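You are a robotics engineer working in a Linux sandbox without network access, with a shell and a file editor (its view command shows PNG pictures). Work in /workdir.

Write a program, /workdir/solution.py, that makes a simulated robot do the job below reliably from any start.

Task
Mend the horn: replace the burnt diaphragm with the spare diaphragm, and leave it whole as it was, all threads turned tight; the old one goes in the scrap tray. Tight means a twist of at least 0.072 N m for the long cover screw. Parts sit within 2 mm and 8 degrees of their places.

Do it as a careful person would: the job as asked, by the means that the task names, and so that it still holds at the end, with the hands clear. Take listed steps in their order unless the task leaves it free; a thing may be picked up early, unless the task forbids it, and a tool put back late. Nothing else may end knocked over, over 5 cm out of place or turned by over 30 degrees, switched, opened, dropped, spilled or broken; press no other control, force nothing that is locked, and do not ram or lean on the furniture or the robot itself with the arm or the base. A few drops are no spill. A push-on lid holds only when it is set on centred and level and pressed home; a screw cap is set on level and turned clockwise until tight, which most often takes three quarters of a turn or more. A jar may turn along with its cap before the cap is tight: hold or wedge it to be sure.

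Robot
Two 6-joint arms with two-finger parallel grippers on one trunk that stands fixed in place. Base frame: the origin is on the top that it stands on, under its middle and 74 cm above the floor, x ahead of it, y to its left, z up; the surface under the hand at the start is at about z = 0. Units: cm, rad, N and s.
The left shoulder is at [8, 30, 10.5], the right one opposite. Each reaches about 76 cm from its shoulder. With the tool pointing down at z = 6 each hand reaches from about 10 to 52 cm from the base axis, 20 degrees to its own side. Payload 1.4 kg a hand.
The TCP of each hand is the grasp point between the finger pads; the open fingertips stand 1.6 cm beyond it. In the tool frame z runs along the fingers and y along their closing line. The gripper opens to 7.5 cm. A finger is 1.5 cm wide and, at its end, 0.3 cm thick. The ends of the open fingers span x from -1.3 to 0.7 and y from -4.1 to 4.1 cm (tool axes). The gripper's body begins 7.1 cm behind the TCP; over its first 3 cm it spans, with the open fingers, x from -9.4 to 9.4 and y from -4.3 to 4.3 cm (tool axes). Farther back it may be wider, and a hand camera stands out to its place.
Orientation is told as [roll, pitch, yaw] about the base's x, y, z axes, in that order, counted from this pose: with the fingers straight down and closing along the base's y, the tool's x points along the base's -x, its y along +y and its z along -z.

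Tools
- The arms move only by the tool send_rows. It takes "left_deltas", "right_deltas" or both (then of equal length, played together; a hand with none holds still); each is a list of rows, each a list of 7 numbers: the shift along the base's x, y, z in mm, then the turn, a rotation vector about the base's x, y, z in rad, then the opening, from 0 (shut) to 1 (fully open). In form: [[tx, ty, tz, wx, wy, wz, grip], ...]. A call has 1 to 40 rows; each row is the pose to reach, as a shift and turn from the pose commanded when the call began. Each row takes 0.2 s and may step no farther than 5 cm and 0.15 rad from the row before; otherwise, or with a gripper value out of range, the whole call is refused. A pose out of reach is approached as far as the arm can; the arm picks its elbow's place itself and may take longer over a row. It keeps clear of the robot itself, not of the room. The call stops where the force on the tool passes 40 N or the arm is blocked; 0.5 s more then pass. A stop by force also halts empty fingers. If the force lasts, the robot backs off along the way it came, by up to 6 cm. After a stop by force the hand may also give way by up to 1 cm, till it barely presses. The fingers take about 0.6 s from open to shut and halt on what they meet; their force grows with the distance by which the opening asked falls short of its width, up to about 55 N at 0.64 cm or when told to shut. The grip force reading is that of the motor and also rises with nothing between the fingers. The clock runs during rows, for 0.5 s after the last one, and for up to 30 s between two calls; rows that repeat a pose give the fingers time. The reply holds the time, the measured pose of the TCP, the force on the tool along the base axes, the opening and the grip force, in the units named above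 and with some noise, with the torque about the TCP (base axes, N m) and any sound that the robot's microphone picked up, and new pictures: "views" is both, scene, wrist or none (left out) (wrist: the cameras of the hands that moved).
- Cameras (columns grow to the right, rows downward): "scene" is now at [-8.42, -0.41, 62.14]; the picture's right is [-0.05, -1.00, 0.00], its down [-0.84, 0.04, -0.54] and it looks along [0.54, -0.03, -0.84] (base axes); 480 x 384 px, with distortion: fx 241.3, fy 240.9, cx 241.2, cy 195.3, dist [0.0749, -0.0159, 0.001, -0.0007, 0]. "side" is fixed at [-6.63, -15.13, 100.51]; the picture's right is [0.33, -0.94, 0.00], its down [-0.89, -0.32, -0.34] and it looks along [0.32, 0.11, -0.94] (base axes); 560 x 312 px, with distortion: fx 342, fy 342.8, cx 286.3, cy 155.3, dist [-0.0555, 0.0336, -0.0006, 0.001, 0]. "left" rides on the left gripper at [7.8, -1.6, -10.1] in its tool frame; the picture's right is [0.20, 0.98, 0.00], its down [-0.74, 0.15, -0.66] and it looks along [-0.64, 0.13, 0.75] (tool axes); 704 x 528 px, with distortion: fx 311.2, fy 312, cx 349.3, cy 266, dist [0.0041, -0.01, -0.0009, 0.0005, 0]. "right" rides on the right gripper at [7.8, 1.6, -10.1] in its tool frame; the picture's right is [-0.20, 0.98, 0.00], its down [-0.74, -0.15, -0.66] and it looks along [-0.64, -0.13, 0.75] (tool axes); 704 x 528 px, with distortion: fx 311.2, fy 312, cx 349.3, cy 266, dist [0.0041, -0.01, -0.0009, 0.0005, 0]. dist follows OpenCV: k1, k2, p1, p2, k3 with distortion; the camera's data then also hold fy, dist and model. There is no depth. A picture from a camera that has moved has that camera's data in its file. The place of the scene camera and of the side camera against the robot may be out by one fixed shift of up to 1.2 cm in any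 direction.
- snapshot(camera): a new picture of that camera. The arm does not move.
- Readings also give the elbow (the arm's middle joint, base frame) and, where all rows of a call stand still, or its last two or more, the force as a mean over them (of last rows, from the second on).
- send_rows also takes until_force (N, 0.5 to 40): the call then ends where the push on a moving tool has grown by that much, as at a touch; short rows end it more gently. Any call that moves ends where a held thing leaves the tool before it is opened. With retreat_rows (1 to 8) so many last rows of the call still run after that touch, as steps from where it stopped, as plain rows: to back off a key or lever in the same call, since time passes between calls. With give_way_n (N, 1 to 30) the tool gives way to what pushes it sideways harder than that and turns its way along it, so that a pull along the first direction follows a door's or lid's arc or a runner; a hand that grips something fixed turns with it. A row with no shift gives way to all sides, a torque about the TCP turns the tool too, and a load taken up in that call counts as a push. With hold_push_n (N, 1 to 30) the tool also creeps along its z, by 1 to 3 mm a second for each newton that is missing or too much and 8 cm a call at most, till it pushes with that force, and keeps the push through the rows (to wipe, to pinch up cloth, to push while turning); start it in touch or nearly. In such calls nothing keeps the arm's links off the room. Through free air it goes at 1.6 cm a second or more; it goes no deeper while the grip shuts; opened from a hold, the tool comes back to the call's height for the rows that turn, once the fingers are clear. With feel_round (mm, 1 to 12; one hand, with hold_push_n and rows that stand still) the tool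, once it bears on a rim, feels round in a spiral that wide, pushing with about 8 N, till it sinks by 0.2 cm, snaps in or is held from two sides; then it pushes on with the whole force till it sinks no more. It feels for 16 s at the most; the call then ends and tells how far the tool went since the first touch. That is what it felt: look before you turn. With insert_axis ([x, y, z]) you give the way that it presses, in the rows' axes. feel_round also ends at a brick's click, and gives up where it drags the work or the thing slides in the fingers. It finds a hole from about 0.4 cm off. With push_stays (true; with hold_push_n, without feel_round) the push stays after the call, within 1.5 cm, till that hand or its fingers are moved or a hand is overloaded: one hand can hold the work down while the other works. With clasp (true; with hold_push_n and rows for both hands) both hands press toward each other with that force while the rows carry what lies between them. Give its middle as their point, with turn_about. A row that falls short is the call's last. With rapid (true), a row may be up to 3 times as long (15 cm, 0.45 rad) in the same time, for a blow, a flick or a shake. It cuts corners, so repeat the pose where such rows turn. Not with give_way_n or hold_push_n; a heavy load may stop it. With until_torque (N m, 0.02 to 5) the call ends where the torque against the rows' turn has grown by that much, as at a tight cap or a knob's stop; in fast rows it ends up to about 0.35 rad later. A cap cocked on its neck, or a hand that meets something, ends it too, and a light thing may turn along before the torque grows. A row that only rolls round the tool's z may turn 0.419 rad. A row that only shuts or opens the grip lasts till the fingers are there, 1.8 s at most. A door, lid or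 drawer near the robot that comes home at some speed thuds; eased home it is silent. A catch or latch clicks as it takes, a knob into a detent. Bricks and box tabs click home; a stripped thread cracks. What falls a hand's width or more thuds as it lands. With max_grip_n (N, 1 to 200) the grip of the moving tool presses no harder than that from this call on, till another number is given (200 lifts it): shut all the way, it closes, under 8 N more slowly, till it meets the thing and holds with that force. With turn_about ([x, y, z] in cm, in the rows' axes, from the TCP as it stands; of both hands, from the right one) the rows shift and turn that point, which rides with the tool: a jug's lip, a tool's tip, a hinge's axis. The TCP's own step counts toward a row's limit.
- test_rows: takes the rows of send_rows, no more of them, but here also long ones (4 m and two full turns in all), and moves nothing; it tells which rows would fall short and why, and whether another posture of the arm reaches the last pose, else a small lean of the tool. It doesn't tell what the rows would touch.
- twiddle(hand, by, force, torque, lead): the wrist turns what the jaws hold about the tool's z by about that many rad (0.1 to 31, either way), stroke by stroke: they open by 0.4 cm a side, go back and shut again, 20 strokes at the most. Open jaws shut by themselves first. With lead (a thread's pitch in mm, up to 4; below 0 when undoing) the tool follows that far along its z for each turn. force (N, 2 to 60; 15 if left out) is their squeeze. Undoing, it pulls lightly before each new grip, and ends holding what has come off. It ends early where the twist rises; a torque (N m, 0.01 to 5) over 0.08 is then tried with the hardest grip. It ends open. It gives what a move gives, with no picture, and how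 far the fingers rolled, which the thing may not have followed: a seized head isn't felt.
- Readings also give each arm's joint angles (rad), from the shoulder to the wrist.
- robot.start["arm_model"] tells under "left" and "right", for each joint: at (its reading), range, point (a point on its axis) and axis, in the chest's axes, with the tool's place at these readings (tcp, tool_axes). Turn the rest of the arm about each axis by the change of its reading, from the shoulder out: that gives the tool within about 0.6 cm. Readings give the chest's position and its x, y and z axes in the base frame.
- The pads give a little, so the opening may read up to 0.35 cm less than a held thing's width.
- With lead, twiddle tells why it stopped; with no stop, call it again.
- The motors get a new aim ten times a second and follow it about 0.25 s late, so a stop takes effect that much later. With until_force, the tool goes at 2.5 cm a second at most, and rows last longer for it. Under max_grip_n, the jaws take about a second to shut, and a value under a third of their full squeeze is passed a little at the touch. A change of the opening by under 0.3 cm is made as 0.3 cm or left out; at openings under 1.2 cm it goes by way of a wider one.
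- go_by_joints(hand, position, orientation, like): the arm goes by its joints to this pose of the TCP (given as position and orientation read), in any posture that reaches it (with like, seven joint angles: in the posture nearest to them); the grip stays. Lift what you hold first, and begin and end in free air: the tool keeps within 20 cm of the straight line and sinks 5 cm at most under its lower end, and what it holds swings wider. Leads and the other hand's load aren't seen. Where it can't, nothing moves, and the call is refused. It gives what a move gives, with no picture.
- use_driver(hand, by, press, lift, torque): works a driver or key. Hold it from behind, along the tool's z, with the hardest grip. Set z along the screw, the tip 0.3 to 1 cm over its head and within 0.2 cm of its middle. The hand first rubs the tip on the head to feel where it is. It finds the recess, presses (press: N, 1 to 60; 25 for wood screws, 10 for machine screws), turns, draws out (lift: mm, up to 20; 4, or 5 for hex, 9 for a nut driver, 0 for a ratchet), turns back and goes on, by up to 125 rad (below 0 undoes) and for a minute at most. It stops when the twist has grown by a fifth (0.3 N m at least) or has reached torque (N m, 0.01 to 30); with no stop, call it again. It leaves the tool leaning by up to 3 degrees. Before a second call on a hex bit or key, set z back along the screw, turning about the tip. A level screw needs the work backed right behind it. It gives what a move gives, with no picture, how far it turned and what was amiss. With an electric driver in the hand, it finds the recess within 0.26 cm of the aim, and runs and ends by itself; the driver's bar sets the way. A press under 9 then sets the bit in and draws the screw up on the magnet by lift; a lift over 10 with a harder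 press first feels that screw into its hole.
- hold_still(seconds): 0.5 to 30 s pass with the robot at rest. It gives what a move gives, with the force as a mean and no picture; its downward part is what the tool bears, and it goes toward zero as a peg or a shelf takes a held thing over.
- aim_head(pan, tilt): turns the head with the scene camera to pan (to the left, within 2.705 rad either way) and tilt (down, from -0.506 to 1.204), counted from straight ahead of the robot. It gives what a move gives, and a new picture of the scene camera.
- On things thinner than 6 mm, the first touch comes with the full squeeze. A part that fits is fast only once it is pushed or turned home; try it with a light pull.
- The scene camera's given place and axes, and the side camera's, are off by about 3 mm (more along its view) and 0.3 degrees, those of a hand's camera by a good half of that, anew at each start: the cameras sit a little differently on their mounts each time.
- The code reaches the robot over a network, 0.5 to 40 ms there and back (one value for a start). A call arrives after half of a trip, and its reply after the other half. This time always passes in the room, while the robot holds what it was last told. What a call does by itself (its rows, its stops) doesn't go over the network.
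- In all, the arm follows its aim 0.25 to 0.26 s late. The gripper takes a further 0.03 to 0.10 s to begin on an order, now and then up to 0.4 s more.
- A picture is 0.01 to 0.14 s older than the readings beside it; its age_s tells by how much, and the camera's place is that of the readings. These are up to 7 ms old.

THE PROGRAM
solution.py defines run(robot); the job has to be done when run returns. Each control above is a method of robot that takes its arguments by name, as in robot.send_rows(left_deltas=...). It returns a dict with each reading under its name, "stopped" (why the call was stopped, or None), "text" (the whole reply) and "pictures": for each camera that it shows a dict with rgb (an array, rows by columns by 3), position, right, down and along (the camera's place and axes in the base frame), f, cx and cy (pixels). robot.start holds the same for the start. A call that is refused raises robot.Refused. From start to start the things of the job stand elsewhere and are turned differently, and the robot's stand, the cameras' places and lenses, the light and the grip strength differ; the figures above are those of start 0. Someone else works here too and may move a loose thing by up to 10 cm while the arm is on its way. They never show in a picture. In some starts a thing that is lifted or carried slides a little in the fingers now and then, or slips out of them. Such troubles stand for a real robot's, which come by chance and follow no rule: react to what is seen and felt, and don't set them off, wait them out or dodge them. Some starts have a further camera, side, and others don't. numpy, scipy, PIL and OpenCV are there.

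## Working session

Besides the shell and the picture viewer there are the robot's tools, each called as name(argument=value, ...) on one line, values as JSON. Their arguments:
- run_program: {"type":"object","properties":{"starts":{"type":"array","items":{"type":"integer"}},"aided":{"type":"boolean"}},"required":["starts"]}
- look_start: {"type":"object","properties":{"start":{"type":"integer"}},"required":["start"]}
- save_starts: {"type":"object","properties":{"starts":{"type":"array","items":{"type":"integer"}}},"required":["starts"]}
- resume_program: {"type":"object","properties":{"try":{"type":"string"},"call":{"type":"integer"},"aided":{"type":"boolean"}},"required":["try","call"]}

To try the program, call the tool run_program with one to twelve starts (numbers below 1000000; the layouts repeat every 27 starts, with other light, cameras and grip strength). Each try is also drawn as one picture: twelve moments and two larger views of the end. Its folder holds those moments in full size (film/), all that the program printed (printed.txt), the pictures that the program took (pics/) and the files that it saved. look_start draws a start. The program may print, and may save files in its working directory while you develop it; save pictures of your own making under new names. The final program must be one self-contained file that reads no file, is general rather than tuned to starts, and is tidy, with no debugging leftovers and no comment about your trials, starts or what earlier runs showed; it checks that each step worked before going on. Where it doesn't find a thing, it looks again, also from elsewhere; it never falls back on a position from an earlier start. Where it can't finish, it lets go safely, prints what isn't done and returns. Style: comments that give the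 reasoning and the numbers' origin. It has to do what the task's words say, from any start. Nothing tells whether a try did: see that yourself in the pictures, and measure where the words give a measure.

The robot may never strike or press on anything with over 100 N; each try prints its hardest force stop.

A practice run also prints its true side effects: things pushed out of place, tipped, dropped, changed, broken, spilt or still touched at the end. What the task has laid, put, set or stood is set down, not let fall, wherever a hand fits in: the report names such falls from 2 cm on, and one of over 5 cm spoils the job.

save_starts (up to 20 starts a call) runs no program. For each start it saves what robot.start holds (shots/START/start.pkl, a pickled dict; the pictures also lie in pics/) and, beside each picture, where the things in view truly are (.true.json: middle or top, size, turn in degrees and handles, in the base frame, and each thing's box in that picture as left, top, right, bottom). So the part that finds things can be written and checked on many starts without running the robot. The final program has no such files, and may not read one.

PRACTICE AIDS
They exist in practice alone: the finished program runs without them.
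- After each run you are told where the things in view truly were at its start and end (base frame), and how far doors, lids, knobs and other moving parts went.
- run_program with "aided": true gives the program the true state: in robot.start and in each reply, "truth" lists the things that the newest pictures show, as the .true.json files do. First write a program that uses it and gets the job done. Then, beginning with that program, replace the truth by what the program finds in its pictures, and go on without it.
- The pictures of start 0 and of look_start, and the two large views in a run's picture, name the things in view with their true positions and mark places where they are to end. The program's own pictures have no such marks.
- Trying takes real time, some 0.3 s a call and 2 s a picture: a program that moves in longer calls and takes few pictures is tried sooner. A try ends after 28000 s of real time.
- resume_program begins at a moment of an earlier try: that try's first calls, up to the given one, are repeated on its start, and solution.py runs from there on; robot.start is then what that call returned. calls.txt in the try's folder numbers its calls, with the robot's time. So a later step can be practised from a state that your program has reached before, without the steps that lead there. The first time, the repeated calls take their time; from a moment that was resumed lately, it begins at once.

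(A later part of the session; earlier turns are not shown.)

View /workdir/v/a.png

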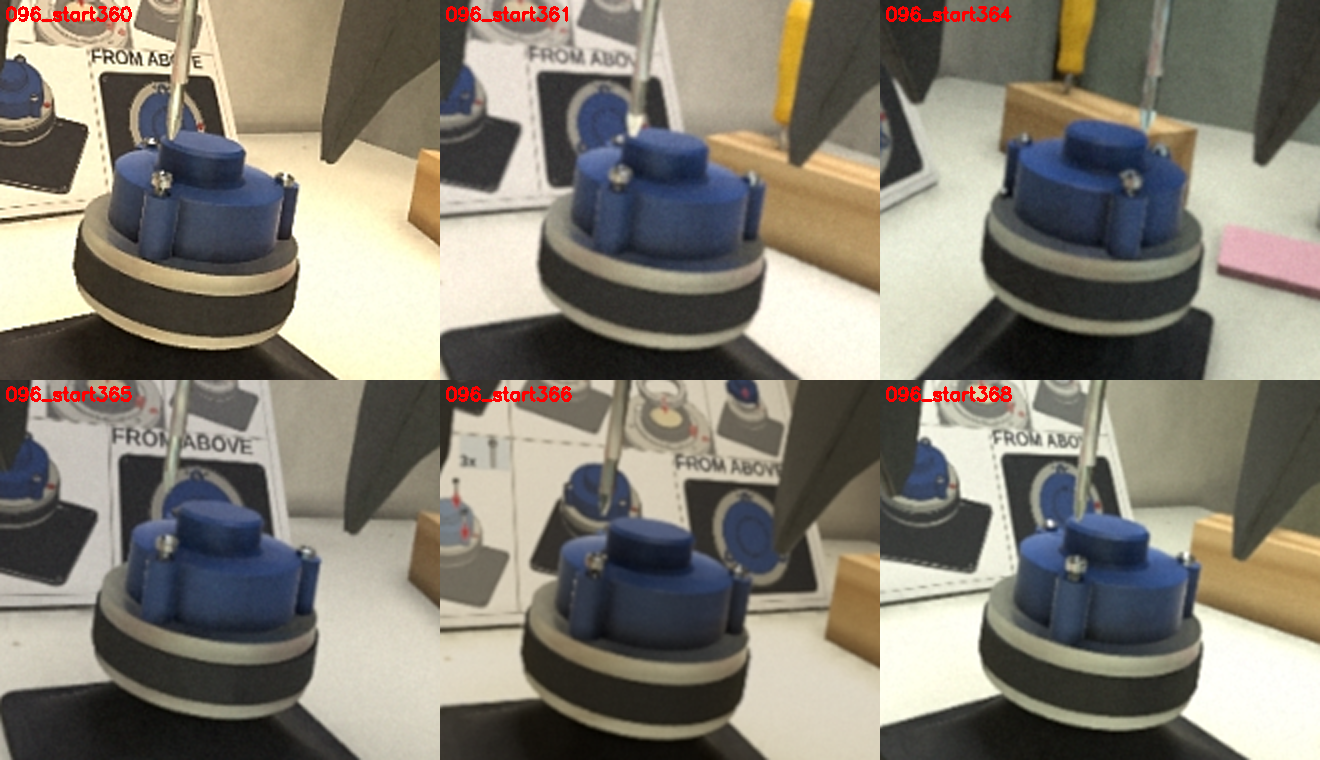

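```bash
cd /workdir && cat src/a_head.py src/c_arm.py
```

```text
import collections
import contextlib
import itertools

import cv2
import numpy as np
from scipy.spatial.distance import cdist


# ---------------------------------------------------------------- geometry
# Poses are 4 x 4 matrices; lengths are in cm and angles in rad throughout.

UP = np.array([0., 0., 1.])


def rot(w):
    return cv2.Rodrigues(np.array(w, float))[0]


def rotvec(R):
    sine = np.array([R[2, 1] - R[1, 2], R[0, 2] - R[2, 0], R[1, 0] - R[0, 1]]) / 2
    size = np.linalg.norm(sine)
    angle = np.arctan2(size, (np.trace(R) - 1) / 2)
    return sine * angle / max(size, 1e-12) if angle < 3 else cv2.Rodrigues(np.array(R))[0].ravel()


def frame(R=np.eye(3), p=(0, 0, 0)):
    T = np.eye(4)
    T[:3, :3], T[:3, 3] = R, p
    return T


def shift(x=0., y=0., z=0.):
    return frame(p=(x, y, z))


def upright(p, yaw=0.):
    return frame(rot(yaw * UP), p)


def turned(yaw):
    return upright(0 * UP, yaw)


def inv(T):
    return frame(T[:3, :3].T, -T[:3, :3].T @ T[:3, 3])


def apply(T, points):
    return np.asarray(points, float) @ T[:3, :3].T + T[:3, 3]


def nudge(T, d):
    """T shifted by d[:3] and turned by d[3:], both in its own axes."""
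    return T @ frame(rot(d[3:]), d[:3])


def gap(A, B):
    """The nudge that takes A to B."""
    D = inv(A) @ B
    return np.r_[D[:3, 3], rotvec(D[:3, :3])]


def blend(A, B, share):
    return nudge(A, share * gap(A, B))


def yaw_of(T):
    return np.arctan2(T[1, 0], T[0, 0])


def heading_of(hand):
    return np.arctan2(-hand[0, 1], hand[1, 1])


def wrap(angle):
    return (angle + np.pi) % (2 * np.pi) - np.pi


def circle(radius, count):
    """That many points (x, y) spread evenly round a circle, the first on the x axis."""
    angles = np.linspace(0, 2 * np.pi, count, endpoint=False)
    return radius * np.c_[np.cos(angles), np.sin(angles)]


def hand_pose(p, heading, tilt):
    """TCP at p, closing line level, fingers leaning by tilt from straight down toward heading."""
    return frame(rot(heading * UP) @ rot([0, -tilt, 0]) @ np.diag([-1., 1., -1.]), p)


# ---------------------------------------------------------------- what is known of the arms and things

class GiveUp(Exception):
    """A step that can't be finished."""


class Dropped(GiveUp):
    """A held thing has left the fingers."""


class HeldDown(GiveUp):
    """The cover doesn't come up because a screw is in its thread."""


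class Belief:
    """One Kalman filter over the errors of both arms' readings and the poses of the things."""

    def __init__(self):
        self.members, self.cov = [], np.zeros((0, 0))

    def join(self, member, spread):
        """Take in a member with independent errors of that spread; gives its place in the filter."""
        place = slice(len(self.cov), len(self.cov) + len(spread))
        self.cov = np.pad(self.cov, (0, len(spread)))
        self.cov[place, place] = np.diag(np.square(spread))
        self.members.append(member)
        return place

    def update(self, G, doubt, step, doubt_after):
        """Take in a fit that moved the six numbers G @ errors by step and narrowed their doubt."""
        gain = self.cov @ G.T @ np.linalg.inv(doubt)
        self.cov -= gain @ (doubt - doubt_after) @ gain.T
        self.cov = (self.cov + self.cov.T) / 2
        change = gain @ step
        for member in self.members:
            member.correct(change[member.place])


def carried(A, B):
    """The matrix that turns a nudge of pose A into that of a pose B which rides on it."""
    D = inv(B) @ A
    R = D[:3, :3]
    return np.block([[R, np.cross(D[:3, 3], R.T).T], [np.zeros((3, 3)), R]])


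class Thing:
    """A thing with its model. It stands in the room, or rides on a holder: a hand or another thing."""

    def __init__(self, belief, name, solids):
        self.belief, self.name, self.solids = belief, name, solids
        self.corners = np.vstack([solid.corners() for solid in solids])
        self.holder, self.local, self.last_seen = None, None, None
        self.place = belief.join(self, np.zeros(6))

    @property
    def pose(self):
        return self.local if self.holder is None else self.holder.pose @ self.local

    @property
    def found(self):
        return self.local is not None and getattr(self.holder, 'found', True)

    def correct(self, change):
        if self.local is not None:
            self.local = nudge(self.local, change)

    def slopes(self):
        """The nudge of its pose for each error in the filter."""
        G = np.zeros((6, len(self.belief.cov)))
        G[:, self.place] = np.eye(6)
        return G if self.holder is None else G + carried(self.holder.pose, self.pose) @ self.holder.slopes()

    def put(self, pose, spread, holder=None):
        """Forget what was known: it is within spread of pose, in its holder's axes if it has one."""
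        self.holder, self.local = holder, pose
        self.belief.cov[self.place], self.belief.cov[:, self.place] = 0, 0
        self.loosen(spread)

    def hand_to(self, holder):
        """From now on it rides on holder (None: it stands), from where it is believed to be."""
        pose, G = self.pose, self.slopes()
        if holder is not None:
            G = G - carried(holder.pose, pose) @ holder.slopes()
        F = np.eye(len(self.belief.cov))
        F[self.place] = G
        self.belief.cov = F @ self.belief.cov @ F.T
        self.holder, self.local = holder, pose if holder is None else inv(holder.pose) @ pose

    def scatter(self, spread, in_fingers=False):
        """The covariance of a move of that spread, in its own axes or in its hand's about the pinch."""
        A = carried(shift(*PINCH), self.local) if in_fingers else np.eye(6)
        return A * np.square(spread) @ A.T

    def loosen(self, spread, in_fingers=False):
        self.belief.cov[self.place, self.place] += self.scatter(spread, in_fingers)


# ---------------------------------------------------------------- the arms

SHOULDER = np.eye(6)[1]
PINCH = np.array([0, 0, 1.2])       # the middle of the finger pads in the tool's axes
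WRIST = np.array([-4.4, 0, -16.6])  # where the last two joints' axes meet


def hand_spheres(mirror, width, tips):
    """Spheres (x, y, z, radius in the tool's axes) that fill fingers, body, camera and wrist."""
    spheres = [(x, y, -8.7, 1.7) for x in (-7.8, -5.4, -3, -.8) for y in (-2.8, 0, 2.8)]
    spheres += [(7.8, 1.6 * mirror, -10.1, 3), (3.5, 0, -12, 2.5), (-4.4, 0, -12.5, 4.5), (-4.4, 0, -17, 5.5)]
    for z in (1.6, -.6, -2.6, -4.6, -6.4)[0 if tips else 1:]:
        # A finger is a wedge that widens by 0.93 cm and thickens by 0.27 cm for each cm from its tip.
        back, radius = -.8 - .93 * (1.8 - z), .15 + .135 * (1.8 - z)
        spheres += [(x, side * (width / 2 + radius), z, radius) for side in (-1, 1)
                    for x in np.linspace(back + radius, .7 - radius, int(-back / 2) + 2)]
    return np.array(spheres)


class Arm:
    """One arm: where its hand truly is, and how to get it to a pose in spite of its soft joints."""

    # A joint moves only once its aim leads it by about this much (measured in small steps).
    PLAY = np.array([6.5, 13, 12, 7, 5, 5]) * 1e-3
    # No weight rests on the first joint's gear, so the arm trails that motor by this much (seen by camera).
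    BACKLASH = .0025
    # Stiffness in N cm / rad, from how far each joint gives under the driver's weight.
    STIFFNESS = np.array([80, 80, 80, 10, 10, 10]) * 100.
    COUNT = .0015       # a turn below this can't be told from none
    SHORT = 14          # nearer the shoulder than this, its arc meets the table at over 30 degrees from plumb

    def __init__(self, robot, belief, side):
        self.robot, self.belief, self.side = robot, belief, side
        self.mirror = 1 if side == 'right' else -1
        model = robot.start['arm_model'][side]
        chest = frame(np.array(robot.start['chest axes']).T, robot.start['chest position'])
        self.joints = [k for k, axis in enumerate(model['axis']) if any(axis)]
        self.zero, self.limits, points, axes = (np.array(model[k], float)[self.joints]
                                                for k in ('at', 'range', 'point', 'axis'))
        self.points = apply(chest, points)
        self.axes = axes @ chest[:3, :3].T / np.linalg.norm(axes, axis=1, keepdims=True)
        u, _, vt = np.linalg.svd(np.array(model['tool_axes'], float).T)
        self.home = chest @ frame(u @ vt, model['tcp'])
        # Each joint truly stands at its reading + an offset + a share of its travel + a give under load
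        # + a share of its backlash.
        self.errors = np.zeros(24)
        self.place = belief.join(self, np.r_[[.015, .025, .025, .045, .045, .045], [.02] * 6, [5e-5] * 6, [.4] * 6])
        self.forces = {}        # name: (point in the tool's axes, force of the hand on it in the base's axes)
        self.other, self.held, self.held_width = None, None, 0.
        self.q, self.slack, self.trim = self.zero, np.zeros(6), np.zeros(6)
        self.read(robot.start)
        self.opening, self.aim = min(1., self.width / 7.5), self.q + self.slack
        view = View(robot.start['pictures'][side])
        self.mount = fit_mount(view, inv(self.chain(self.q)[0]) @ view.pose, self.mirror, self.width)

    def read(self, reply, aims=()):
        # The joints read in steps of 0.1 degree; the pose, read to 0.1 mm and 1 mrad, refines them.
        q = np.array(reply[self.side + '_joint angles'])[self.joints]
        roll, pitch, yaw = reply[self.side + '_orientation']
        turn = rot(yaw * UP) @ rot([0, pitch, 0]) @ rot([roll, 0, 0]) @ np.diag([-1., 1., -1.])
        T, J = self.chain(q)
        weight = np.r_[[.006] * 3, [.0004] * 3] ** -2
        miss = gap(T, frame(turn, reply[self.side + '_position']))
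        q = q + np.linalg.solve(J.T * weight @ J + np.eye(6) / .0006 ** 2, J.T * weight @ miss)
        # The aims on the way here tell on which side of the backlash the arm was left.
        swing, before = self.q[0], self.slack[0]
        for aim in aims:
            swing = np.clip(swing, *(aim[0] - self.trim[0] + self.PLAY[0] * np.array([-1, 1])))
        self.slack[0] = np.clip(q[0] - swing, -self.BACKLASH, self.BACKLASH)
        q = q - self.slack
        # What the error model leaves out grows with the way travelled.
        self.loosen(.004 * np.sqrt(abs(q - self.q)) + .15 * abs(self.slack[0] - before) * np.eye(6)[0])
        self.q, self.width, self.reply = q, reply[self.side + '_gripper_width'], reply

    def correct(self, change):
        self.errors += change

    def loosen(self, spread):
        """Allow for a change of that spread in the joints' offsets."""
        offsets = self.place.start + np.arange(6)
        self.belief.cov[offsets, offsets] += np.square(spread)

    def links(self, q):
        """The tool's pose at joint angles q, and a point and the axis of each joint."""
        T, points, axes = np.eye(4), [], []
        for point, axis, turn in zip(self.points, self.axes, q - self.zero):
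            points.append(apply(T, point))
            axes.append(T[:3, :3] @ axis)
            R = rot(axis * turn)
            T = T @ frame(R, point - R @ point)
        return T @ self.home, np.array(points), np.array(axes)

    def chain(self, q):
        """The tool's pose at joint angles q, and its nudge for each joint's turn."""
        T, points, axes = self.links(q)
        return T, np.vstack([(np.cross(axes, T[:3, 3] - points) @ T[:3, :3]).T, (axes @ T[:3, :3]).T])

    def torques(self, q):
        if not self.forces:
            return np.zeros(6)
        T, J = self.chain(q)
        local = [(point, T[:3, :3].T @ force) for point, force in self.forces.values()]
        return J.T @ sum(np.r_[force, np.cross(point, force)] for point, force in local)

    def terms(self, q):
        return np.array([np.ones(6), q - self.zero, self.torques(q), self.slack])

    def angles(self, q):
        return q + (self.errors.reshape(4, 6) * self.terms(q)).sum(0)

    def truly(self, q):
        return self.chain(self.angles(q))

    @property
    def pose(self):
        return self.truly(self.q)[0]

    def slopes(self):
        G = np.zeros((6, len(self.belief.cov)))
        J = self.truly(self.q)[1]
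        G[:, self.place] = np.hstack([J * term for term in self.terms(self.q)])
        return G

    def solve(self, goal, q=None):
        """The readings at which the hand truly is at goal, or None if it is out of reach."""
        q = self.q if q is None else q
        weight = np.r_[1, 1, 1, 20, 20, 20]
        for _ in range(12):
            T, J = self.truly(q)
            miss, J = gap(T, goal) * weight, J * weight[:, None]
            if np.linalg.norm(miss) < .003:
                return q
            step = np.linalg.solve(J.T @ J + .05 * np.eye(6), J.T @ miss)
            # 0.05 rad short of the limits leaves room for the aim to lead the joint.
            q = np.clip(q + step / max(1, abs(step).max() / .5), self.limits[:, 0] + .05, self.limits[:, 1] - .05)
        return None

    def bearing(self, point):
        """The heading from the arm's foot to a point."""
        return np.arctan2(point[1] - self.points[0, 1], point[0] - self.points[0, 0])

    def range_of(self, pose):
        """The level distance from the arm's foot to a pose."""
        return np.linalg.norm(pose[:2, 3] - self.points[0, :2])

    def folded(self, bearing):
        """Readings with the hand 18 cm out and 28 cm up, leaning by 45 degrees: above all on the table."""
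        return np.array([bearing * self.mirror, -.68, 1.75, 1.29, np.pi / 2, 0])

    def reach(self, goal):
        """Like solve, but whatever the arm's present posture.

        The first guess is in closed form, from the arm model's build: the shoulder lies 2 cm ahead of
        the foot, three links of 26.4, 25.2 and 7.4 cm swing in one plane, and they end in the wrist.
        """
        wrist = apply(goal, WRIST)
        bearing = self.bearing(wrist)
        R = rot(-bearing * UP) @ goal[:3, :3] * [-1, 1, -1]
        pitch, roll, spin = np.arctan2(R[0, 2], R[2, 2]), np.arcsin(R[1, 2].clip(-1, 1)), np.arctan2(R[1, 0], R[1, 1])
        out = np.linalg.norm((wrist - self.points[0])[:2]) - 2 + 7.4 * np.sin(pitch)
        up = wrist[2] - self.points[1, 2] + 7.4 * np.cos(pitch)
        cosine = (out ** 2 + up ** 2 - 26.4 ** 2 - 25.2 ** 2) / (2 * 26.4 * 25.2)
        bend = np.arccos(np.clip(cosine, -1, .99))
        shoulder = np.arctan2(out, up) - np.arctan2(25.2 * np.sin(bend), 26.4 + 25.2 * np.cos(bend))
        q = np.array([bearing * self.mirror, shoulder, bend + .24, np.pi + pitch - shoulder - bend - .24,
                      np.pi / 2 + roll * self.mirror, -spin * self.mirror])
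        if cosine > 1.05 or (q < self.limits[:, 0] - .05).any() or (q > self.limits[:, 1] + .05).any():
            return None
        return self.solve(goal, q)

    def spheres(self, q, hand, upper_arm=False):
        """The spheres of hand, and spheres along the arm, in the base's axes."""
        T, joints, _ = self.links(self.angles(q))
        arm = [np.linspace(joints[k], joints[k + 1], 7) for k in ((1, 2) if upper_arm else (2,))]
        return np.vstack([np.c_[apply(T, hand[:, :3]), hand[:, 3]], np.c_[np.vstack(arm), [5.] * 7 * len(arm)]])

    def hand(self, load=True):
        spheres = hand_spheres(self.mirror, self.width, True)
        if self.held and load:
            corners = apply(self.held.local, self.held.corners)
            spheres = np.vstack([spheres, np.c_[corners, np.zeros(len(corners))]])
        return spheres

    def strain(self, q):
        return self.torques(q) / self.STIFFNESS

    def rows(self, start, stop, pace):
        """The number of even steps from start to stop in each of which the hand shifts and turns by less than pace."""
        speeds = np.array([self.chain(at)[1] @ (stop - start) for at in np.linspace(start, stop, 3)])
        return int((np.linalg.norm(speeds.reshape(3, 2, 3), axis=2) / pace).max()) + 1

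    def deltas(self, aims):
        """Joint aims as the robot's rows."""
        base = self.chain(self.aim)[0]
        rows = [[*10 * (T[:3, 3] - base[:3, 3]), *rotvec(T[:3, :3] @ base[:3, :3].T), self.opening]
                for T, _ in map(self.chain, aims)]
        return {self.side + '_deltas': np.array(rows).tolist()}

    def permits(self, goal):
        """Whether the robot's guard against meeting itself lets the hand come down to goal."""
        aims = [self.reach(shift(z=rise) @ goal) for rise in (5, 0)]
        return all(aim is not None for aim in aims) and 'short' not in self.robot.test_rows(**self.deltas(aims))['text']

    def send(self, aims, **options):
        """Play rows through these joint aims. False if the robot cut the move short."""
        # A row may step 5 cm and 0.15 rad at most, so longer steps are split.
        aims = [aim for a, b in zip([self.aim, *aims], aims)
                for aim in np.linspace(a, b, self.rows(a, b, (4.5, .135)) + 1)[1:]]
        for first in range(0, len(aims), 40):
            some = aims[first:first + 40]
            reply = self.robot.send_rows(**self.deltas(some), **options)
            self.read(reply, [] if reply['stopped'] else some)
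            self.aim = some[-1]
            for arm in (self, self.other) if reply['stopped'] else ():
                # After a stop the robot aims both arms at where they stand.
                arm.aim = arm.q + arm.slack
            self.other.read(reply)
            if self.held and self.width < self.held_width - .8:
                raise Dropped(f'the {self.held.name} slipped out of the {self.side} hand')
            if self.reply['stopped']:
                return False
            if 'out of reach' in self.reply['text'] and abs(self.lead()).max() > .03:
                self.aim = self.rest()
                return False
        return True

    def lead(self):
        return self.aim - self.q - self.trim - self.strain(self.q)

    def rest(self):
        """The aim that pulls on no joint, so that none slips."""
        return self.aim - self.lead() + self.slack

    def follow(self, route):
        """Lead the joints through route, each aim ahead by the play in the joint's direction."""
        aims, lead, last, run = [], np.clip(self.lead(), -self.PLAY, self.PLAY), self.q, np.zeros(6)
        for q in route:
            step = np.where(abs(q - last) > self.COUNT / 2, q - last, 0)
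            run = np.where(step * run < 0, 0, run) + step
            lead, last = np.where(step, np.sign(step) * self.PLAY, lead), last + step
            aims.append(last + lead + self.trim + self.strain(q))
        if not self.send(aims):
            return False
        # A joint that has run freely should trail its aim by just the play; what is left over is an offset.
        excess = np.clip(self.lead() - np.sign(run) * self.PLAY, -self.PLAY, self.PLAY)
        self.trim += .3 * excess * (abs(run) > 10 * self.COUNT)
        return True

    def glide(self, stops, pace=2.5):
        """Move through these readings, the hand pace cm a row at most."""
        route, q = [], self.q
        for stop in stops:
            rows = self.rows(q, stop, (pace, .04 * pace))
            # The first row is split as it also takes up the play, the last so that the joints catch up.
            steps = [.4, *range(1, rows), *(rows - np.array([.4, .15, .04, 0]))]
            route += [q + (stop - q) * step / rows for step in steps]
            q = stop
        return self.follow(route)

    def go(self, goal, pace=1.5):
        """A short move to a pose."""
        stop = self.solve(goal)
        if stop is None:
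            raise GiveUp(f'the {self.side} hand can not reach {goal[:3, 3].round(1)}')
        return self.glide([stop], pace)

    def settle(self, goal, within, turn, point=PINCH, tries=10):
        """Correct till a point (tool axes) is within those bounds (base axes) of its place at goal.

        Each joint that is moved lands a reading step or two off, and more if it has to turn back,
        so of all sets of joints the one is moved that promises the smallest miss.
        """
        scale, drag = 1 / np.r_[within, [turn] * 3], 0
        for attempt in range(tries + 1):
            T, J = self.truly(self.q)
            weights = np.kron(np.eye(2), T[:3, :3]) * scale[:, None]
            J = weights @ carried(T, T @ shift(*point)) @ J
            miss = weights @ gap(T @ shift(*point), goal @ shift(*point))
            if abs(miss).max() < 1 or attempt == tries:
                return abs(miss).max() < 1
            lead, options = self.lead() - drag, []
            for chosen in list(itertools.product((0, 1), repeat=6))[1:]:
                A = J * chosen
                step = np.linalg.solve(A.T @ A + np.eye(6) / .03 ** 2, A.T @ miss)
                slack = abs(np.sign(step) * self.PLAY - lead)
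                scatter = (A ** 2).sum(0) @ (.5 * self.COUNT + .06 * slack) ** 2
                options.append((np.sum((miss - A @ step) ** 2) + scatter, chosen, step))
            _, chosen, step = min(options)
            eased, before = np.clip(lead, -.6 * self.PLAY, .6 * self.PLAY), self.q
            self.send([self.aim - lead + np.where(chosen, .85 * step + np.sign(step) * self.PLAY, eased)] * 2)
            if self.reply['stopped']:
                return False
            # A joint that stuck, or trails by more than the play, is led by that much more next time.
            lead, moved = self.lead() - drag, self.q - before
            way = np.sign(moved) * (abs(moved) > 1.5 * self.COUNT) * chosen
            excess = np.where(way, .5 * (lead - way * self.PLAY), lead - np.clip(lead, -self.PLAY, self.PLAY))
            drag += np.clip(excess, -self.PLAY, self.PLAY)

    def lever(self, q, point):
        """How far a point (tool axes) rises for each rad of the shoulder."""
        T, J = self.truly(q)
        return T[2, :3] @ (carried(T, T @ shift(*point)) @ J)[:3, 1]

    def above(self, goal, rise, point=PINCH):
        """The pose from which a dip of that much ends at goal."""
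        q = self.reach(goal)
        if q is None or abs(self.lever(q, point)) < self.SHORT:
            return shift(z=rise) @ goal
        return self.truly(q + SHOULDER * rise / self.lever(q, point))[0]

    def dip(self, rise, point=PINCH):
        """Raise or lower a point (tool axes) by the shoulder alone; gives how far it fell short.

        The shoulder is about level with the work, so this is a nearly plumb move, and as the other
        joints stay at rest it has none of their sideways scatter. It pushes with some 5 N at most.
        It takes the last 5 mm in two further steps so as not to overshoot.
        """
        lever, start = self.lever(self.q, point), self.q
        if abs(lever) < self.SHORT:
            plumb = shift(z=rise) @ self.pose
            self.go(plumb, pace=.8)
            return (plumb - self.pose)[2, 3] * np.sign(rise)
        goal, way = self.q[1] + rise / lever, np.sign(rise / lever)
        aim = self.rest() + SHOULDER * way * self.PLAY[1]
        for share in (max(.5, 1 - .5 / max(abs(rise), .01)), .7, 1):
            turn = share * (goal - self.q[1])
            if turn * way < self.COUNT / 2:
                break
            rows = np.linspace(0, turn, int(abs(turn * lever) / .4) + 2)[1:]
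            if not self.send([aim + SHOULDER * row for row in [*rows, rows[-1]]]) or way * self.lead()[1] > .035:
                break
            # Another joint that has crept meanwhile is drawn back.
            aim = np.where(SHOULDER, self.aim, self.rest() + 2 * (start - self.q))
        return (goal - self.q[1]) * way * abs(lever)

    def grip(self, width, **options):
        self.opening = float(np.clip(width / 7.5, 0, 1))
        # Under a force limit the fingers may still be on their way when a call ends.
        for _ in range(5):
            before = self.width
            self.send([self.rest()] * 3, **options)
            if min(abs(self.width - width), abs(self.width - before)) < .15:
                break

    def let_go(self, width, gently=False):
        """Open the hand; if gently, the squeeze is eased off first, so that a light part isn't flicked away."""
        self.held, self.forces = None, {}
        if gently:
            self.grip(self.width + .1)
        self.grip(width)

    def release(self, width):
        """Let go of a load that hangs free. The aim stays, or the wrist would sag by 3 mm before the fingers open."""
        self.held, self.forces, self.opening = None, {}, width / 7.5
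        self.send([self.aim] * 3)
        self.grip(width)

    def view(self):
        self.send([self.aim], views='wrist')
        view = View(self.reply['pictures'][self.side])
        hide_gripper(view, self.mount, self.mirror, self.width)
        view.pose = self.pose @ self.mount
        return view
```

```bash
cd /workdir && cat src/b_vision.py
```

```text
# ---------------------------------------------------------------- pictures

class View:
    """One picture with its lens. Colours are kept as (brightness, blueness, redness)."""

    def __init__(self, picture):
        self.focal = np.array([picture['f'], picture.get('fy', picture['f'])])
        self.centre = np.array([picture['cx'], picture['cy']])
        self.dist = np.array(picture.get('dist', np.zeros(5)), float)
        u, _, vt = np.linalg.svd(np.array([picture[k] for k in ('right', 'down', 'along')], float).T)
        self.pose = frame(u @ vt, picture['position'])
        # Most of the brighter pixels are table; scaling them to its colour evens out light and cast.
        pixels = picture['rgb'][::4, ::4].reshape(-1, 3)
        bright = pixels[np.argsort(pixels.sum(1))[len(pixels) * 6 // 10:len(pixels) * 9 // 10]]
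        self.rgb = (picture['rgb'] * ([170, 163, 135] / np.median(bright, axis=0))).astype(np.float32)
        r, g, b = np.moveaxis(self.rgb, 2, 0)
        self.colour = cv2.GaussianBlur(np.dstack([.3 * r + .5 * g + .2 * b, b - (r + g) / 2, r - g]), (0, 0), .7)
        self.light = cv2.blur(self.colour[..., 0], (9, 9))
        self.hidden = np.zeros(r.shape, bool)
        self.gauged = []        # the arms whose pose this picture has confirmed so far

    def pixel(self, points):
        """Pixels of points in the camera's axes (OpenCV's lens model)."""
        a, b = np.moveaxis(points[..., :2] / np.maximum(points[..., 2:], .1), -1, 0)
        k1, k2, p1, p2, k3 = self.dist
        r2 = np.minimum(a * a + b * b, 3.)
        k = 1 + r2 * (k1 + r2 * (k2 + r2 * k3))
        return np.stack([a * k + 2 * p1 * a * b + p2 * (r2 + 2 * a * a),
                         b * k + p1 * (r2 + 2 * b * b) + 2 * p2 * a * b], -1) * self.focal + self.centre

    def ray(self, pixels):
        pixels = np.asarray(pixels, float)
        ray = np.concatenate([(pixels - self.centre) / self.focal, np.ones_like(pixels[..., :1])], -1)
        for _ in range(6):
            ray[..., :2] += (pixels - self.pixel(ray)) / self.focal
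        return ray

    def shows(self, pixels, border=4):
        rows, columns = self.hidden.shape
        u, v = np.round(pixels).astype(int).T
        inside = (u >= border) & (v >= border) & (u < columns - border) & (v < rows - border)
        return inside & ~self.hidden[v.clip(0, rows - 1), u.clip(0, columns - 1)]

    def sample(self, pixels):
        pixels = pixels.astype(np.float32)
        return cv2.remap(self.colour, pixels[..., 0], pixels[..., 1], cv2.INTER_LINEAR,
                         borderMode=cv2.BORDER_REPLICATE)


# Mean and spread of each material's (brightness, blueness, redness), read off the pictures.
MATERIALS = {
    'table': ((150, -30, 6), (40, 11, 4)), 'black': ((30, -2, 0), (12, 5, 4)),
    'steel': ((115, -15, 3), (40, 22, 6)), 'chrome': ((120, -8, 0), (60, 12, 6)),
    'bright': ((145, -20, 3), (35, 12, 6)), 'gold': ((95, -45, 10), (50, 20, 10)),
    'blue': ((62, 46, -20), (22, 14, 9)), 'red': ((85, -50, 100), (30, 20, 25)),
    'wood': ((115, -56, 28), (30, 12, 6)), 'yellow': ((130, -125, 40), (30, 25, 15)),
    'green': ((65, -15, -46), (22, 12, 14)), 'pink': ((155, -26, 50), (35, 12, 12))}
MEAN, SPREAD = np.array(list(MATERIALS.values()), float).transpose(1, 0, 2)
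BLACK, STEEL, SHINY, BLUE = (list(MATERIALS).index(name) for name in ('black', 'steel', 'bright', 'blue'))
COLOURED = [BLACK, *range(BLUE, len(MATERIALS))]


def labels(view):
    """The material that each pixel looks most like. Shade changes the brightness but hardly the hue."""
    hue, hues = (colour[..., 1:] / (colour[..., :1] + 15) * [1, 1.5] for colour in (view.colour, MEAN))
    label = ((hue[:, :, None] - hues) ** 2).sum(3).argmin(2)
    plain = label < BLUE
    label[plain] = np.where(view.colour[plain, 0] < 100, BLACK, 0)
    return label


def line_points(a, b, step):
    """Points along a line, each with the line's direction: rows of six."""
    length = np.linalg.norm(b - a)
    shares = np.linspace(0, 1, int(length / step) + 3)[1:-1, None]
    return np.c_[a + shares * (b - a), 0 * shares + (b - a) / length]


def grazing(eye, centre, radius):
    """The two directions from a circle's centre to where lines from eye touch it."""
    away = eye - centre
    swing = np.arccos(min(1, radius / np.linalg.norm(away)))
    return [np.array([np.cos(a), np.sin(a)]) for a in np.arctan2(away[1], away[0]) + np.array([swing, -swing])]


def slab(eye, rays, low, high):
    a, b = (low - eye) / rays, (high - eye) / rays
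    return np.minimum(a, b), np.maximum(a, b)


class Box:
    """A box between x, y and z limits whose edges are rounded by fillet.

    Outline points lie step apart and keep trim away from the corners; with step 0 it only hides things.
    """

    def __init__(self, material, x, y, z, fillet=0., trim=0., step=.3):
        self.material = list(MATERIALS).index(material)
        limits = np.array([(-e, e) if np.isscalar(e) else e for e in (x, y, z)], float)
        self.middle, self.core = limits.mean(1), np.ptp(limits, axis=1) / 2 - fillet
        self.fillet, self.trim, self.step = fillet, trim, step
        self.faces = np.eye(3)
        if fillet:
            slants = [[np.cos(a), np.sin(a), 0] for a in np.pi / 8 * np.array([1, 2, 3, 5, 6, 7])]
            self.faces = np.vstack([self.faces] + [np.roll(slants, k, axis=1) for k in range(3)])

    def hit(self, eye, rays):
        """How far along each ray it is met; inf where it is missed."""
        half = abs(self.faces) @ self.core + self.fillet
        enter, leave = slab(self.faces @ (eye - self.middle), rays @ self.faces.T, -half, half)
        enter, leave = enter.max(1), leave.min(1)
        return np.where((enter < leave) & (enter > 0), enter, np.inf)

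    def outline(self, eye):
        parts = [np.zeros((0, 6))]
        for k, signs in itertools.product(range(3 if self.step else 0), itertools.product((1, -1), repeat=2)):
            others = [(k + 1) % 3, (k + 2) % 3]
            corner = self.core[others] * signs
            outs = grazing((eye - self.middle)[others], corner, self.fillet) if self.fillet else [np.zeros(2)]
            for out in outs:
                if (out * signs >= 0).all() and self.core[k] > self.trim:
                    a, b = [np.roll([end * (self.core[k] - self.trim), *(corner + self.fillet * out)], k)
                            for end in (-1, 1)]
                    parts.append(line_points(self.middle + a, self.middle + b, self.step))
        return np.vstack(parts)

    def distance(self, points):
        beyond = abs(points - self.middle) - self.core
        return np.linalg.norm(np.maximum(beyond, 0), axis=1) + np.minimum(beyond.max(1), 0) - self.fillet

    def corners(self):
        return self.middle + (self.core + self.fillet) * list(itertools.product((1, -1), repeat=3))


class Drum:
    """An upright cylinder, or with a bore a tube.

    edges names those that show as sharp lines: top, bottom, sides, inner top (i), inner bottom (j).
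    """

    def __init__(self, material, radius, z, at=(0, 0), bore=0., edges='tbs', step=.3):
        self.material = list(MATERIALS).index(material)
        self.radius, self.z, self.at = radius, z, np.array(at, float)
        self.bore, self.edges, self.step = bore, edges, step

    def hit(self, eye, rays):
        def within(radius):
            o, d = eye[:2] - self.at, rays[:, :2]
            a, b = (d * d).sum(1), d @ o
            root = b * b - a * (o @ o - radius ** 2)
            half = np.sqrt(np.maximum(root, 0))
            return np.where(root > 0, (-b - half) / a, np.inf), np.where(root > 0, (half - b) / a, -np.inf)

        (a, b), (c, d) = slab(eye[2], rays[:, 2], *self.z), within(self.radius)
        enter, leave = np.maximum(a, c), np.minimum(b, d)
        if self.bore:
            a, b = within(self.bore)
            enter = np.where((enter > a) & (enter < b), b, enter)
        return np.where((enter < leave) & (enter > 0), enter, np.inf)

    def outline(self, eye):
        parts, (low, high) = [np.zeros((0, 6))], self.z
        for name, radius, z in (('t', self.radius, high), ('b', self.radius, low),
                                ('i', self.bore, high), ('j', self.bore, low)):
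            if name in self.edges:
                c, s = circle(1, max(16, int(2 * np.pi * radius / self.step))).T
                parts.append(np.c_[self.at + radius * np.c_[c, s], 0 * c + z, -s, c, 0 * c])
        for out in grazing(eye[:2], self.at, self.radius) if 's' in self.edges else []:
            foot = self.at + self.radius * out
            parts.append(line_points(np.r_[foot, low], np.r_[foot, high], self.step))
        return np.vstack(parts)

    def distance(self, points):
        beyond = np.c_[np.linalg.norm(points[:, :2] - self.at, axis=1) - self.radius,
                       np.maximum(self.z[0] - points[:, 2], points[:, 2] - self.z[1])]
        return np.linalg.norm(np.maximum(beyond, 0), axis=1) + np.minimum(beyond.max(1), 0)

    def corners(self):
        rim = self.at + circle(self.radius, 8 if self.radius > 1 else 3)
        return np.array([[x, y, z] for x, y in rim for z in self.z])


class Rod(Drum):
    """A thin shiny drum. It mirrors the room, so it is found by its width and not by its colour."""

    def __init__(self, radius, z):
        super().__init__('chrome', radius, z, edges='')


def cast(scene, rays):
    """Depth and material of the first solid on each ray; scene lists (solids, their pose in the camera)."""
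    depth, material = np.full(len(rays), np.inf), np.zeros(len(rays), int)
    for solids, T in scene:
        eye, local = inv(T)[:3, 3], rays @ T[:3, :3] + 1e-9
        for solid in solids:
            reach = solid.hit(eye, local)
            material[reach < depth] = solid.material
            depth = np.minimum(depth, reach)
    return depth, material


class Edges:
    """The points of a model's outline that are in sight and have a change of colour across them."""

    def __init__(self, view, solids, T, others=()):
        rows = np.vstack([s.outline(inv(T)[:3, 3]) for s in solids])
        seen = apply(T, rows[:, :3])
        rows = rows[(seen[:, 2] > 2) & view.shows(view.pixel(seen))]
        seen = apply(T, rows[:, :3])
        pixels = view.pixel(seen)
        along = view.pixel(apply(T, rows[:, :3] + .01 * rows[:, 3:])) - pixels
        normals = np.c_[-along[:, 1], along[:, 0]] / (np.linalg.norm(along, axis=1, keepdims=True) + 1e-9)
        # Rays 0.4 and 2 px to either side tell whether the edge is hidden, and what lies beside it.
        rays, across = seen / seen[:, 2:], np.c_[normals / view.focal, np.zeros(len(rows))]
        depth, material = cast([(solids, T), *others], np.vstack([rays + k * across for k in (.4, -.4, 2, -2)]))
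        depth, material = depth.reshape(4, -1)[:2], material.reshape(4, -1)
        keep = (depth.max(0) > seen[:, 2] - .15) & (depth.min(0) > seen[:, 2] - .6)
        keep &= (material[0] == material[2]) & (material[1] == material[3])
        # The steel plate mirrors what stands on it, so no edge shows at the foot of that.
        keep &= ~((material[:2] == STEEL).any(0) & (rows[:, 2] < .3))
        shiny = keep & np.isin(material[:2], (SHINY, BLUE)).any(0)
        step = MEAN[material[0]] - MEAN[material[1]]
        weights = step / (SPREAD[material[0]] ** 2 + SPREAD[material[1]] ** 2)
        contrast = (weights * step).sum(1)
        keep = keep & (contrast > 2) | shiny
        self.points, self.pixels, self.normals = rows[keep, :3], pixels[keep], normals[keep]
        # The expected step scores 1; in shade, where all steps are smaller, they count for more.
        expected = (MEAN[material[0], 0] + MEAN[material[1], 0])[keep] / 2
        light = view.light[tuple(np.round(self.pixels).astype(int).T[::-1])]
        gain = np.clip((expected + 25) / (light + 25), .8, 1.7)
        self.weights = weights[keep] * (gain / (contrast[keep] + 1e-9))[:, None]
        # Bright metal may be lighter or darker than what is beside it: a step either way will do.
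        self.shiny = shiny[keep]
        self.weights[self.shiny] = np.outer(5 / (light[self.shiny] + 25), [1, .5, 0])


def match(view, pixels, normals, weights, reach, either=False):
    """For each point the nearby picture edge along its normal, and how much it is trusted (0 to 1)."""
    offsets = np.arange(-reach, reach + .01, .5)
    across, along = normals[:, None], np.c_[normals[:, 1], -normals[:, 0]][:, None]
    at = pixels[:, None] + offsets[:, None] * across
    step = sum(view.sample(at + k * along + 1.2 * across) - view.sample(at + k * along - 1.2 * across)
               for k in (-1.5, 0, 1.5)) / 3
    step *= weights[:, None]
    strength = np.where(np.reshape(either, (-1, 1)), np.linalg.norm(step, axis=2), step.sum(2))
    before, here, after = strength[:, :-2], strength[:, 1:-1], strength[:, 2:]
    score = np.where((here >= before) & (here > after),
                     np.minimum(here, .6) * (1 - .5 * (offsets[1:-1] / reach) ** 2), -1)
    best = np.arange(len(pixels)), score.argmax(1)
    bend = np.minimum(before[best] - 2 * here[best] + after[best], -1e-6)
    offset = offsets[1:-1][best[1]] + .25 * (before[best] - after[best]) / bend
    trust = np.where(score[best] > 0, np.clip((here[best] - .1) / .3, 0, 1), 0)
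    return pixels + np.where(trust > 0, offset, 0)[:, None] * normals, trust


def match_rod(view, rod, T, others, reach):
    """Points on a rod's axis, their normals and places in the picture, and how much these are trusted."""
    points = np.outer(np.arange(*rod.z, .2)[1:], UP)
    seen = apply(T, points)
    pixels = view.pixel(seen)
    along = (pixels[-1] - pixels[0]) / np.linalg.norm(pixels[-1] - pixels[0])
    normal = np.array([-along[1], along[0]])
    half = np.linalg.norm(view.pixel(seen + rod.radius * np.cross(T[:3, 2], seen) /
                                     np.linalg.norm(np.cross(T[:3, 2], seen), axis=1, keepdims=True)) - pixels, axis=1)
    offsets, across = np.arange(-reach, reach + .01, .25), np.arange(-reach - 12, reach + 12, .5)
    at = pixels[:, None] + across[:, None] * normal
    change = sum(view.sample(at + k * along + .5 * normal) - view.sample(at + k * along - .5 * normal)
                 for k in (-2, 0, 2)) / 3
    # The rod is a band in which the colour keeps changing, with calm on both sides; blur widens it by 1.5 px.
    busy = 1 - np.exp(-((change * [1, 1.5, 2]) ** 2).sum(2) / 4 ** 2)
    beyond = abs(across - offsets[:, None]) - half[:, None, None] - 1.5
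    score = (busy[:, None] * -np.sin(np.pi * np.clip(beyond / 4, -1, 1))).sum(2)
    free = view.shows(pixels - 5 * normal) & view.shows(pixels + 5 * normal)
    free &= cast(others, seen / seen[:, 2:])[0] > seen[:, 2]
    score = cv2.blur(score * free[:, None], (1, 11))
    trust = np.clip(score.max(1) / 3, 0, 1) * free
    return points, np.tile(normal, (len(points), 1)), pixels + offsets[score.argmax(1), None] * normal, trust


def best_shift(view, edges, reach, sharp):
    """The shift in the picture, of up to reach pixels, at which the whole outline fits best.

    If sharp, only sharp edges count, and not the soft shadows that lie round everything.
    """
    smooth, stride = cv2.GaussianBlur(view.colour, (0, 0), 1.8), 1 if sharp else 2
    picture = 1.5 * (view.colour - smooth) if sharp else smooth
    slopes = [cv2.Sobel(picture, -1, dx, 1 - dx) * .6 * ~view.hidden[..., None] for dx in (1, 0)]
    gx, gy = [np.pad(g, ((reach, reach), (reach, reach), (0, 0))) for g in slopes]
    some = slice(None, None, max(1, len(edges.pixels) // 200))
    score = 0
    for (u, v), (nx, ny), w, either in zip(np.round(edges.pixels[some]).astype(int), edges.normals[some],
                                           edges.weights[some], edges.shiny[some]):
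        window = np.s_[v:v + 2 * reach + 1:stride, u:u + 2 * reach + 1:stride]
        step = (gx[window] * nx + gy[window] * ny) * w
        score = score + np.clip(np.linalg.norm(step, axis=2) if either else step.sum(2), -.15, .45)
    row, column = np.unravel_index(score.argmax(), score.shape)
    return stride * np.array([column, row]) - reach


def pixel_slopes(view, T, points, normals):
    """How far each point moves along its normal in the picture for each of the six nudges of T."""
    seen = apply(T, points)
    base = view.pixel(seen)
    g = np.stack([((view.pixel(seen + 1e-3 * axis) - base) * normals).sum(1) * 1e3 for axis in T[:3, :3].T], 1)
    return base, np.c_[g, np.cross(points, g)]


class Fit:
    """The pose of a model in the camera that puts its outline on the picture's edges.

    guess and doubt (its covariance) are what is known beforehand. share is the part of the outline
    that ends within a pixel of an edge, count the number of such points.
    """
    # Neighbouring points err alike, so each counts as a measurement good to 0.8 px only.
    NOISE = .8

    def __init__(self, view, solids, guess, doubt, others=(), start=None):
        self.pose, self.prior, self.doubt = guess if start is None else start, doubt, doubt
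        self.share, self.count, self.needed = 0., 0, .45
        known = np.linalg.inv(doubt)
        edges = Edges(view, solids, self.pose, others)
        if len(edges.points) < 12:
            return
        _, J = pixel_slopes(view, self.pose, edges.points, edges.normals)
        unsure = 3 * np.sqrt(((J @ doubt) * J).sum(1).max())
        # In the wrong place up to 0.4 of an outline meets edges by chance, and more if it may roam.
        # But the ring mirrors the table and the burnt diaphragm is black on black: they show only half of theirs.
        self.needed = np.interp(unsure, (10, 30), (.45, .56)) * (.72 if solids in (RING, BURNT) else 1)
        for reach, sharp in ((70, False), (14, True)) if unsure > 9 and start is None else ():
            edges = Edges(view, solids, self.pose, others)
            if len(edges.points) < 12:
                return
            _, J = pixel_slopes(view, self.pose, edges.points, edges.normals)
            wanted = edges.normals @ best_shift(view, edges, int(min(unsure, reach)), sharp)
            self.pose = nudge(self.pose, np.linalg.solve(
                J.T @ J / 50 + known, J.T @ wanted / 50 + known @ gap(self.pose, guess)))
        for reach in (9, 7, 5, 4, 3, 2.5, 2.5)[0 if unsure > 5 else 2:]:
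            edges = Edges(view, solids, self.pose, others)
            if len(edges.points) < 12:
                return
            matches = match(view, edges.pixels, edges.normals, edges.weights, reach, edges.shiny)
            found = [(edges.points, edges.normals, *matches)]
            found += [match_rod(view, solid, self.pose, others, reach) for solid in solids if isinstance(solid, Rod)]
            points, normals, aims, trust = (np.concatenate(part) for part in zip(*found))
            for _ in range(3):
                pixels, J = pixel_slopes(view, self.pose, points, normals)
                miss = ((aims - pixels) * normals).sum(1)
                weight = trust / (1 + (4 * miss / reach) ** 2) ** 2 / (self.NOISE * reach / 2.5) ** 2
                info = J.T @ (J * weight[:, None]) + known
                self.pose = nudge(self.pose, np.linalg.solve(
                    info, J.T @ (weight * miss) + known @ gap(self.pose, guess)))
        self.good, self.points = (trust > .3) & (abs(miss) < 1), points
        self.doubt, self.count = np.linalg.inv(info), int(self.good.sum())
        self.share = self.good[:len(edges.points)].mean()

    def sound(self):
        return self.share > self.needed and self.count >= 18


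def tab_turn(view, solids, T, others):
    """By how much a part fitted at T is turned wrong; 0 unless its tabs or lugs clearly fit better elsewhere.

    Its round outline fits at any turn, and a fit may lay one side of a tab on the other side.
    """
    turns, scores = np.radians(np.arange(-30, 31, 1.5)) * (2 if solids is COVER else 1), []
    for turn in turns:
        edges = Edges(view, solids, T @ turned(turn), others)
        tabs = np.linalg.norm(edges.points[:, :2], axis=1) > solids[0].radius + .05
        if tabs.sum() < 3:
            scores.append(0)
            continue
        aims, trust = match(view, edges.pixels[tabs], edges.normals[tabs], edges.weights[tabs], 2, edges.shiny[tabs])
        scores.append(trust @ np.exp(-((aims - edges.pixels[tabs]) ** 2).sum(1) / 1.5) / (tabs.sum() + 10))
    here = np.max(scores, where=abs(turns) < .06, initial=.25)
    return turns[np.argmax(scores)] if max(scores) > 1.3 * here else 0


# The two fingers as a hand camera sees them: corners in the right tool's axes, y counted from the
# finger's inner face (measured from the pictures). The left hand is the mirror image.
FINGER_OUTLINES = (
    np.array([[-4.93, -.22, -3.15], [-.7, -.01, 1.66], [.49, -.06, 1.87], [.64, -.28, 1.74],
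              [.65, -.75, -1.02], [.57, -2.36, -4.7], [.42, -2.49, -6.74]]),
    np.array([[.58, 2.5, -6.1], [.61, 2.5, -5.22], [.63, .74, -1.02], [.63, .26, 1.78],
              [.39, .02, 2.05], [-1.08, -.04, 1.14], [-6.37, .3, -4.77]]))


def finger_outlines(mirror, width):
    return [(outline + [0, side * width / 2, 0]) * [1, mirror, 1] for side, outline in zip((-1, 1), FINGER_OUTLINES)]


def hide_gripper(view, mount, mirror, width):
    """Mark the part of a hand camera's picture that the gripper itself covers."""
    w = width / 2
    first, second = finger_outlines(mirror, width)
    slide = np.array([[.5, -2.5 - w, -6.7], [.6, 3.7 - w, -6.2], [-2, 3.7 - w, -6.2], [.6, 3.7 - w, -7.6],
                      [.5, -2.5 - w, -7.2]]) * [1, mirror, 1]
    root = np.array([[.6, 2.5 + w, -6.1], [-6, 3.2 + w, -5.5], [-8, 3.2 + w, -7.2], [-8, w, -7.2],
                     [.6, w, -6.1]]) * [1, mirror, 1]
    body = np.array([[x, y, z] for x, z in ((.7, -7.4), (-8, -7), (2, -12)) for y in (4.4, -4.4)])
    mask = np.zeros(view.hidden.shape, np.uint8)
    for corners in (first, second, slide, body, np.vstack([first[[0, 5, 6]], slide[:1]]),
                    np.vstack([second[[0, 6]], root])):
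        pixels = view.pixel(apply(inv(mount), corners)).round().astype(np.int32)
        cv2.fillPoly(mask, [pixels if corners is first or corners is second else cv2.convexHull(pixels)], 1)
    mask[470:, 150:560] = 1
    view.hidden = cv2.dilate(mask, cv2.getStructuringElement(cv2.MORPH_ELLIPSE, (11, 11))) > 0


def fit_mount(view, given, mirror, width):
    """Where the camera really sits in the tool's axes: a millimetre or two from the given place."""
    points, directions = [], []
    for outline in finger_outlines(mirror, width):
        for a, b in zip(outline, outline[1:]):
            length = np.linalg.norm(b - a)
            for share in np.linspace(0, 1, max(2, int(length / .15)) + 2)[1:-1]:
                if (a + share * (b - a))[0] > -3:
                    points.append(apply(inv(given), a + share * (b - a)))
                    directions.append(given[:3, :3].T @ (b - a) / length)
    points, directions = np.array(points), np.array(directions)
    T, known = np.eye(4), np.diag(np.r_[[.2] * 3, [.004] * 3] ** -2)
    for reach in (10, 8, 6, 4, 3, 2.5, 2.5):
        pixels = view.pixel(apply(T, points))
        along = view.pixel(apply(T, points + .01 * directions)) - pixels
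        normals = mirror * np.c_[-along[:, 1], along[:, 0]] / np.linalg.norm(along, axis=1, keepdims=True)
        aims, trust = match(view, pixels, normals, np.tile([1 / 90, 0, 0], (len(points), 1)), reach)
        for _ in range(3):
            pixels, J = pixel_slopes(view, T, points, normals)
            miss = ((aims - pixels) * normals).sum(1)
            weight = trust / (1 + (4 * miss / reach) ** 2) ** 2 / (reach / 2.5) ** 2
            T = nudge(T, np.linalg.solve(J.T @ (J * weight[:, None]) + known,
                                         J.T @ (weight * miss) + known @ gap(T, np.eye(4))))
    return given @ inv(T)


def patches(view, label, colour, height, areas):
    """The places, at that height, of the patches of that colour and size."""
    mask = (label == list(MATERIALS).index(colour)) & ~view.hidden
    _, _, stats, centres = cv2.connectedComponentsWithStats(mask.astype(np.uint8))
    rays = view.ray(centres[1:]) @ view.pose[:3, :3].T
    depths = (height - view.pose[2, 3]) / np.minimum(rays[:, 2], -1e-3)
    sizes = stats[1:, cv2.CC_STAT_AREA] * depths ** 2 / view.focal.prod()
    return (view.pose[:3, 3] + rays * depths[:, None])[(depths > 0) & (sizes > areas[0]) & (sizes < areas[1])]


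def table_map(view, xs, ys, height):
    """The picture redrawn as a map at that height: its points, and their shade (nan if unseen) and redness."""
    grid = np.stack(np.meshgrid(xs, ys, height, indexing='ij'), -1)[:, :, 0]
    seen = apply(inv(view.pose), grid)
    pixels = view.pixel(seen)
    shown = view.shows(pixels.reshape(-1, 2)).reshape(grid.shape[:2]) & (seen[..., 2] > 2)
    light, _, red = np.moveaxis(view.sample(pixels), 2, 0)
    return grid, np.where(shown, np.log(light + 20), np.nan), shown * red / (light + 20)


def table_end(view):
    """The y of the table's left end: the line beyond the arm's foot along which the picture darkens most."""
    ys = np.arange(41, 75, .5)
    shade = table_map(view, np.arange(20, 66), ys, 0)[1]
    steps = (shade[:, :-3] - shade[:, 3:]).clip(-.3, .3)
    return ys[np.argmax(np.nansum(steps, 0) / (np.isfinite(steps).sum(0) + 5))]


def dark_rings(view, radii, gleaming=False):
    """Poses, the likeliest first, at which the table shows a dark ring, turned by where it is reddest.

    It is sought at the height of a diaphragm's top. At one of the radii it has to be darker than
    what is round most of it and, if gleaming, than its middle.
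    """
    step = .35
    grid, shade, red = table_map(view, np.arange(0, 62, step), np.arange(-62, 62, step), 1)

    def around(values, radius, count):
        return np.array([np.roll(values, cells, (0, 1)) for cells in circle(-radius / step, count).round().astype(int)])

    ring = np.min([around(shade, radius, 12) for radius in radii], axis=0)
    score = np.quantile(np.nan_to_num(around(shade, max(radii) + 1.6, 12) - ring), .4, axis=0)
    if gleaming:
        score = np.minimum(score, np.median(np.nan_to_num(around(shade, .5, 4).max(0) - ring), axis=0))
    score = cv2.blur(score, (3, 3))
    peaks = np.argwhere((score > .15) & (score == cv2.dilate(score, np.ones((15, 15)))))
    redness = np.max([around(red, radius, 36) for radius in (2.7, 3.1, 3.5)], axis=0)
    return [upright(grid[i, j] - UP, np.radians(90 + 10 * redness[:, i, j].argmax()))
            for i, j in sorted(peaks, key=lambda peak: -score[tuple(peak)])]


def agreement(view, label, scene):
    """How much of the solids in scene has their colours in the picture, each colour counting alike."""
    corners = view.pixel(np.vstack([apply(T, solid.corners()) for solids, T in scene for solid in solids]))
    pixels = np.stack(np.meshgrid(*np.linspace(corners.min(0), corners.max(0), 40).T), -1).reshape(-1, 2)
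    pixels = pixels[view.shows(pixels)]
    material = cast(scene, view.ray(pixels))[1]
    found = label[tuple(pixels.round().astype(int).T[::-1])]
    shares = [np.mean(found[material == k] == k) for k in COLOURED if (material == k).sum() > 5]
    return np.mean(shares) if shares else 1.


def likeness(view, T):
    """Which of the ring and the two diaphragms lies at T, as their outlines are much alike.

    A frame's brightness is about 30, the ring's 55 or more. The spare's dome is mostly twice as bright
    as its frame, and the burnt one's is darker. Seen edge on, they would fit any straight edge: None.
    """
    eye = inv(T)[:3, 3]
    if eye[2] < .28 * np.linalg.norm(eye):
        return None
    rim, middle = view.sample(view.pixel(apply(T, [np.c_[circle(radius, 24), np.ones(24)] for radius in (2.4, .9)])))
    gleam = np.median(middle[:, 0]) / (np.median(rim[:, 0]) + 1e-6)
    if gleam < 1.4 and np.quantile(rim[:, 0] - abs(rim[:, 2]), .25) > 45:
        return RING
    return SPARE if gleam > 1.05 else BURNT


def hide_spheres(view, spheres):
    """Mark the part of the picture that these spheres (base axes) cover, with 1 cm to spare."""
    mask, seen = np.zeros(view.hidden.shape, np.uint8), apply(inv(view.pose), spheres[:, :3])
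    for point, pixel, radius in zip(seen, view.pixel(seen), spheres[:, 3] + 1):
        if point[2] > max(radius, .6 * np.linalg.norm(point[:2])):
            cv2.circle(mask, pixel.round().astype(int), int(view.focal[0] * radius / point[2]), 1, -1)
    view.hidden |= mask > 0
```

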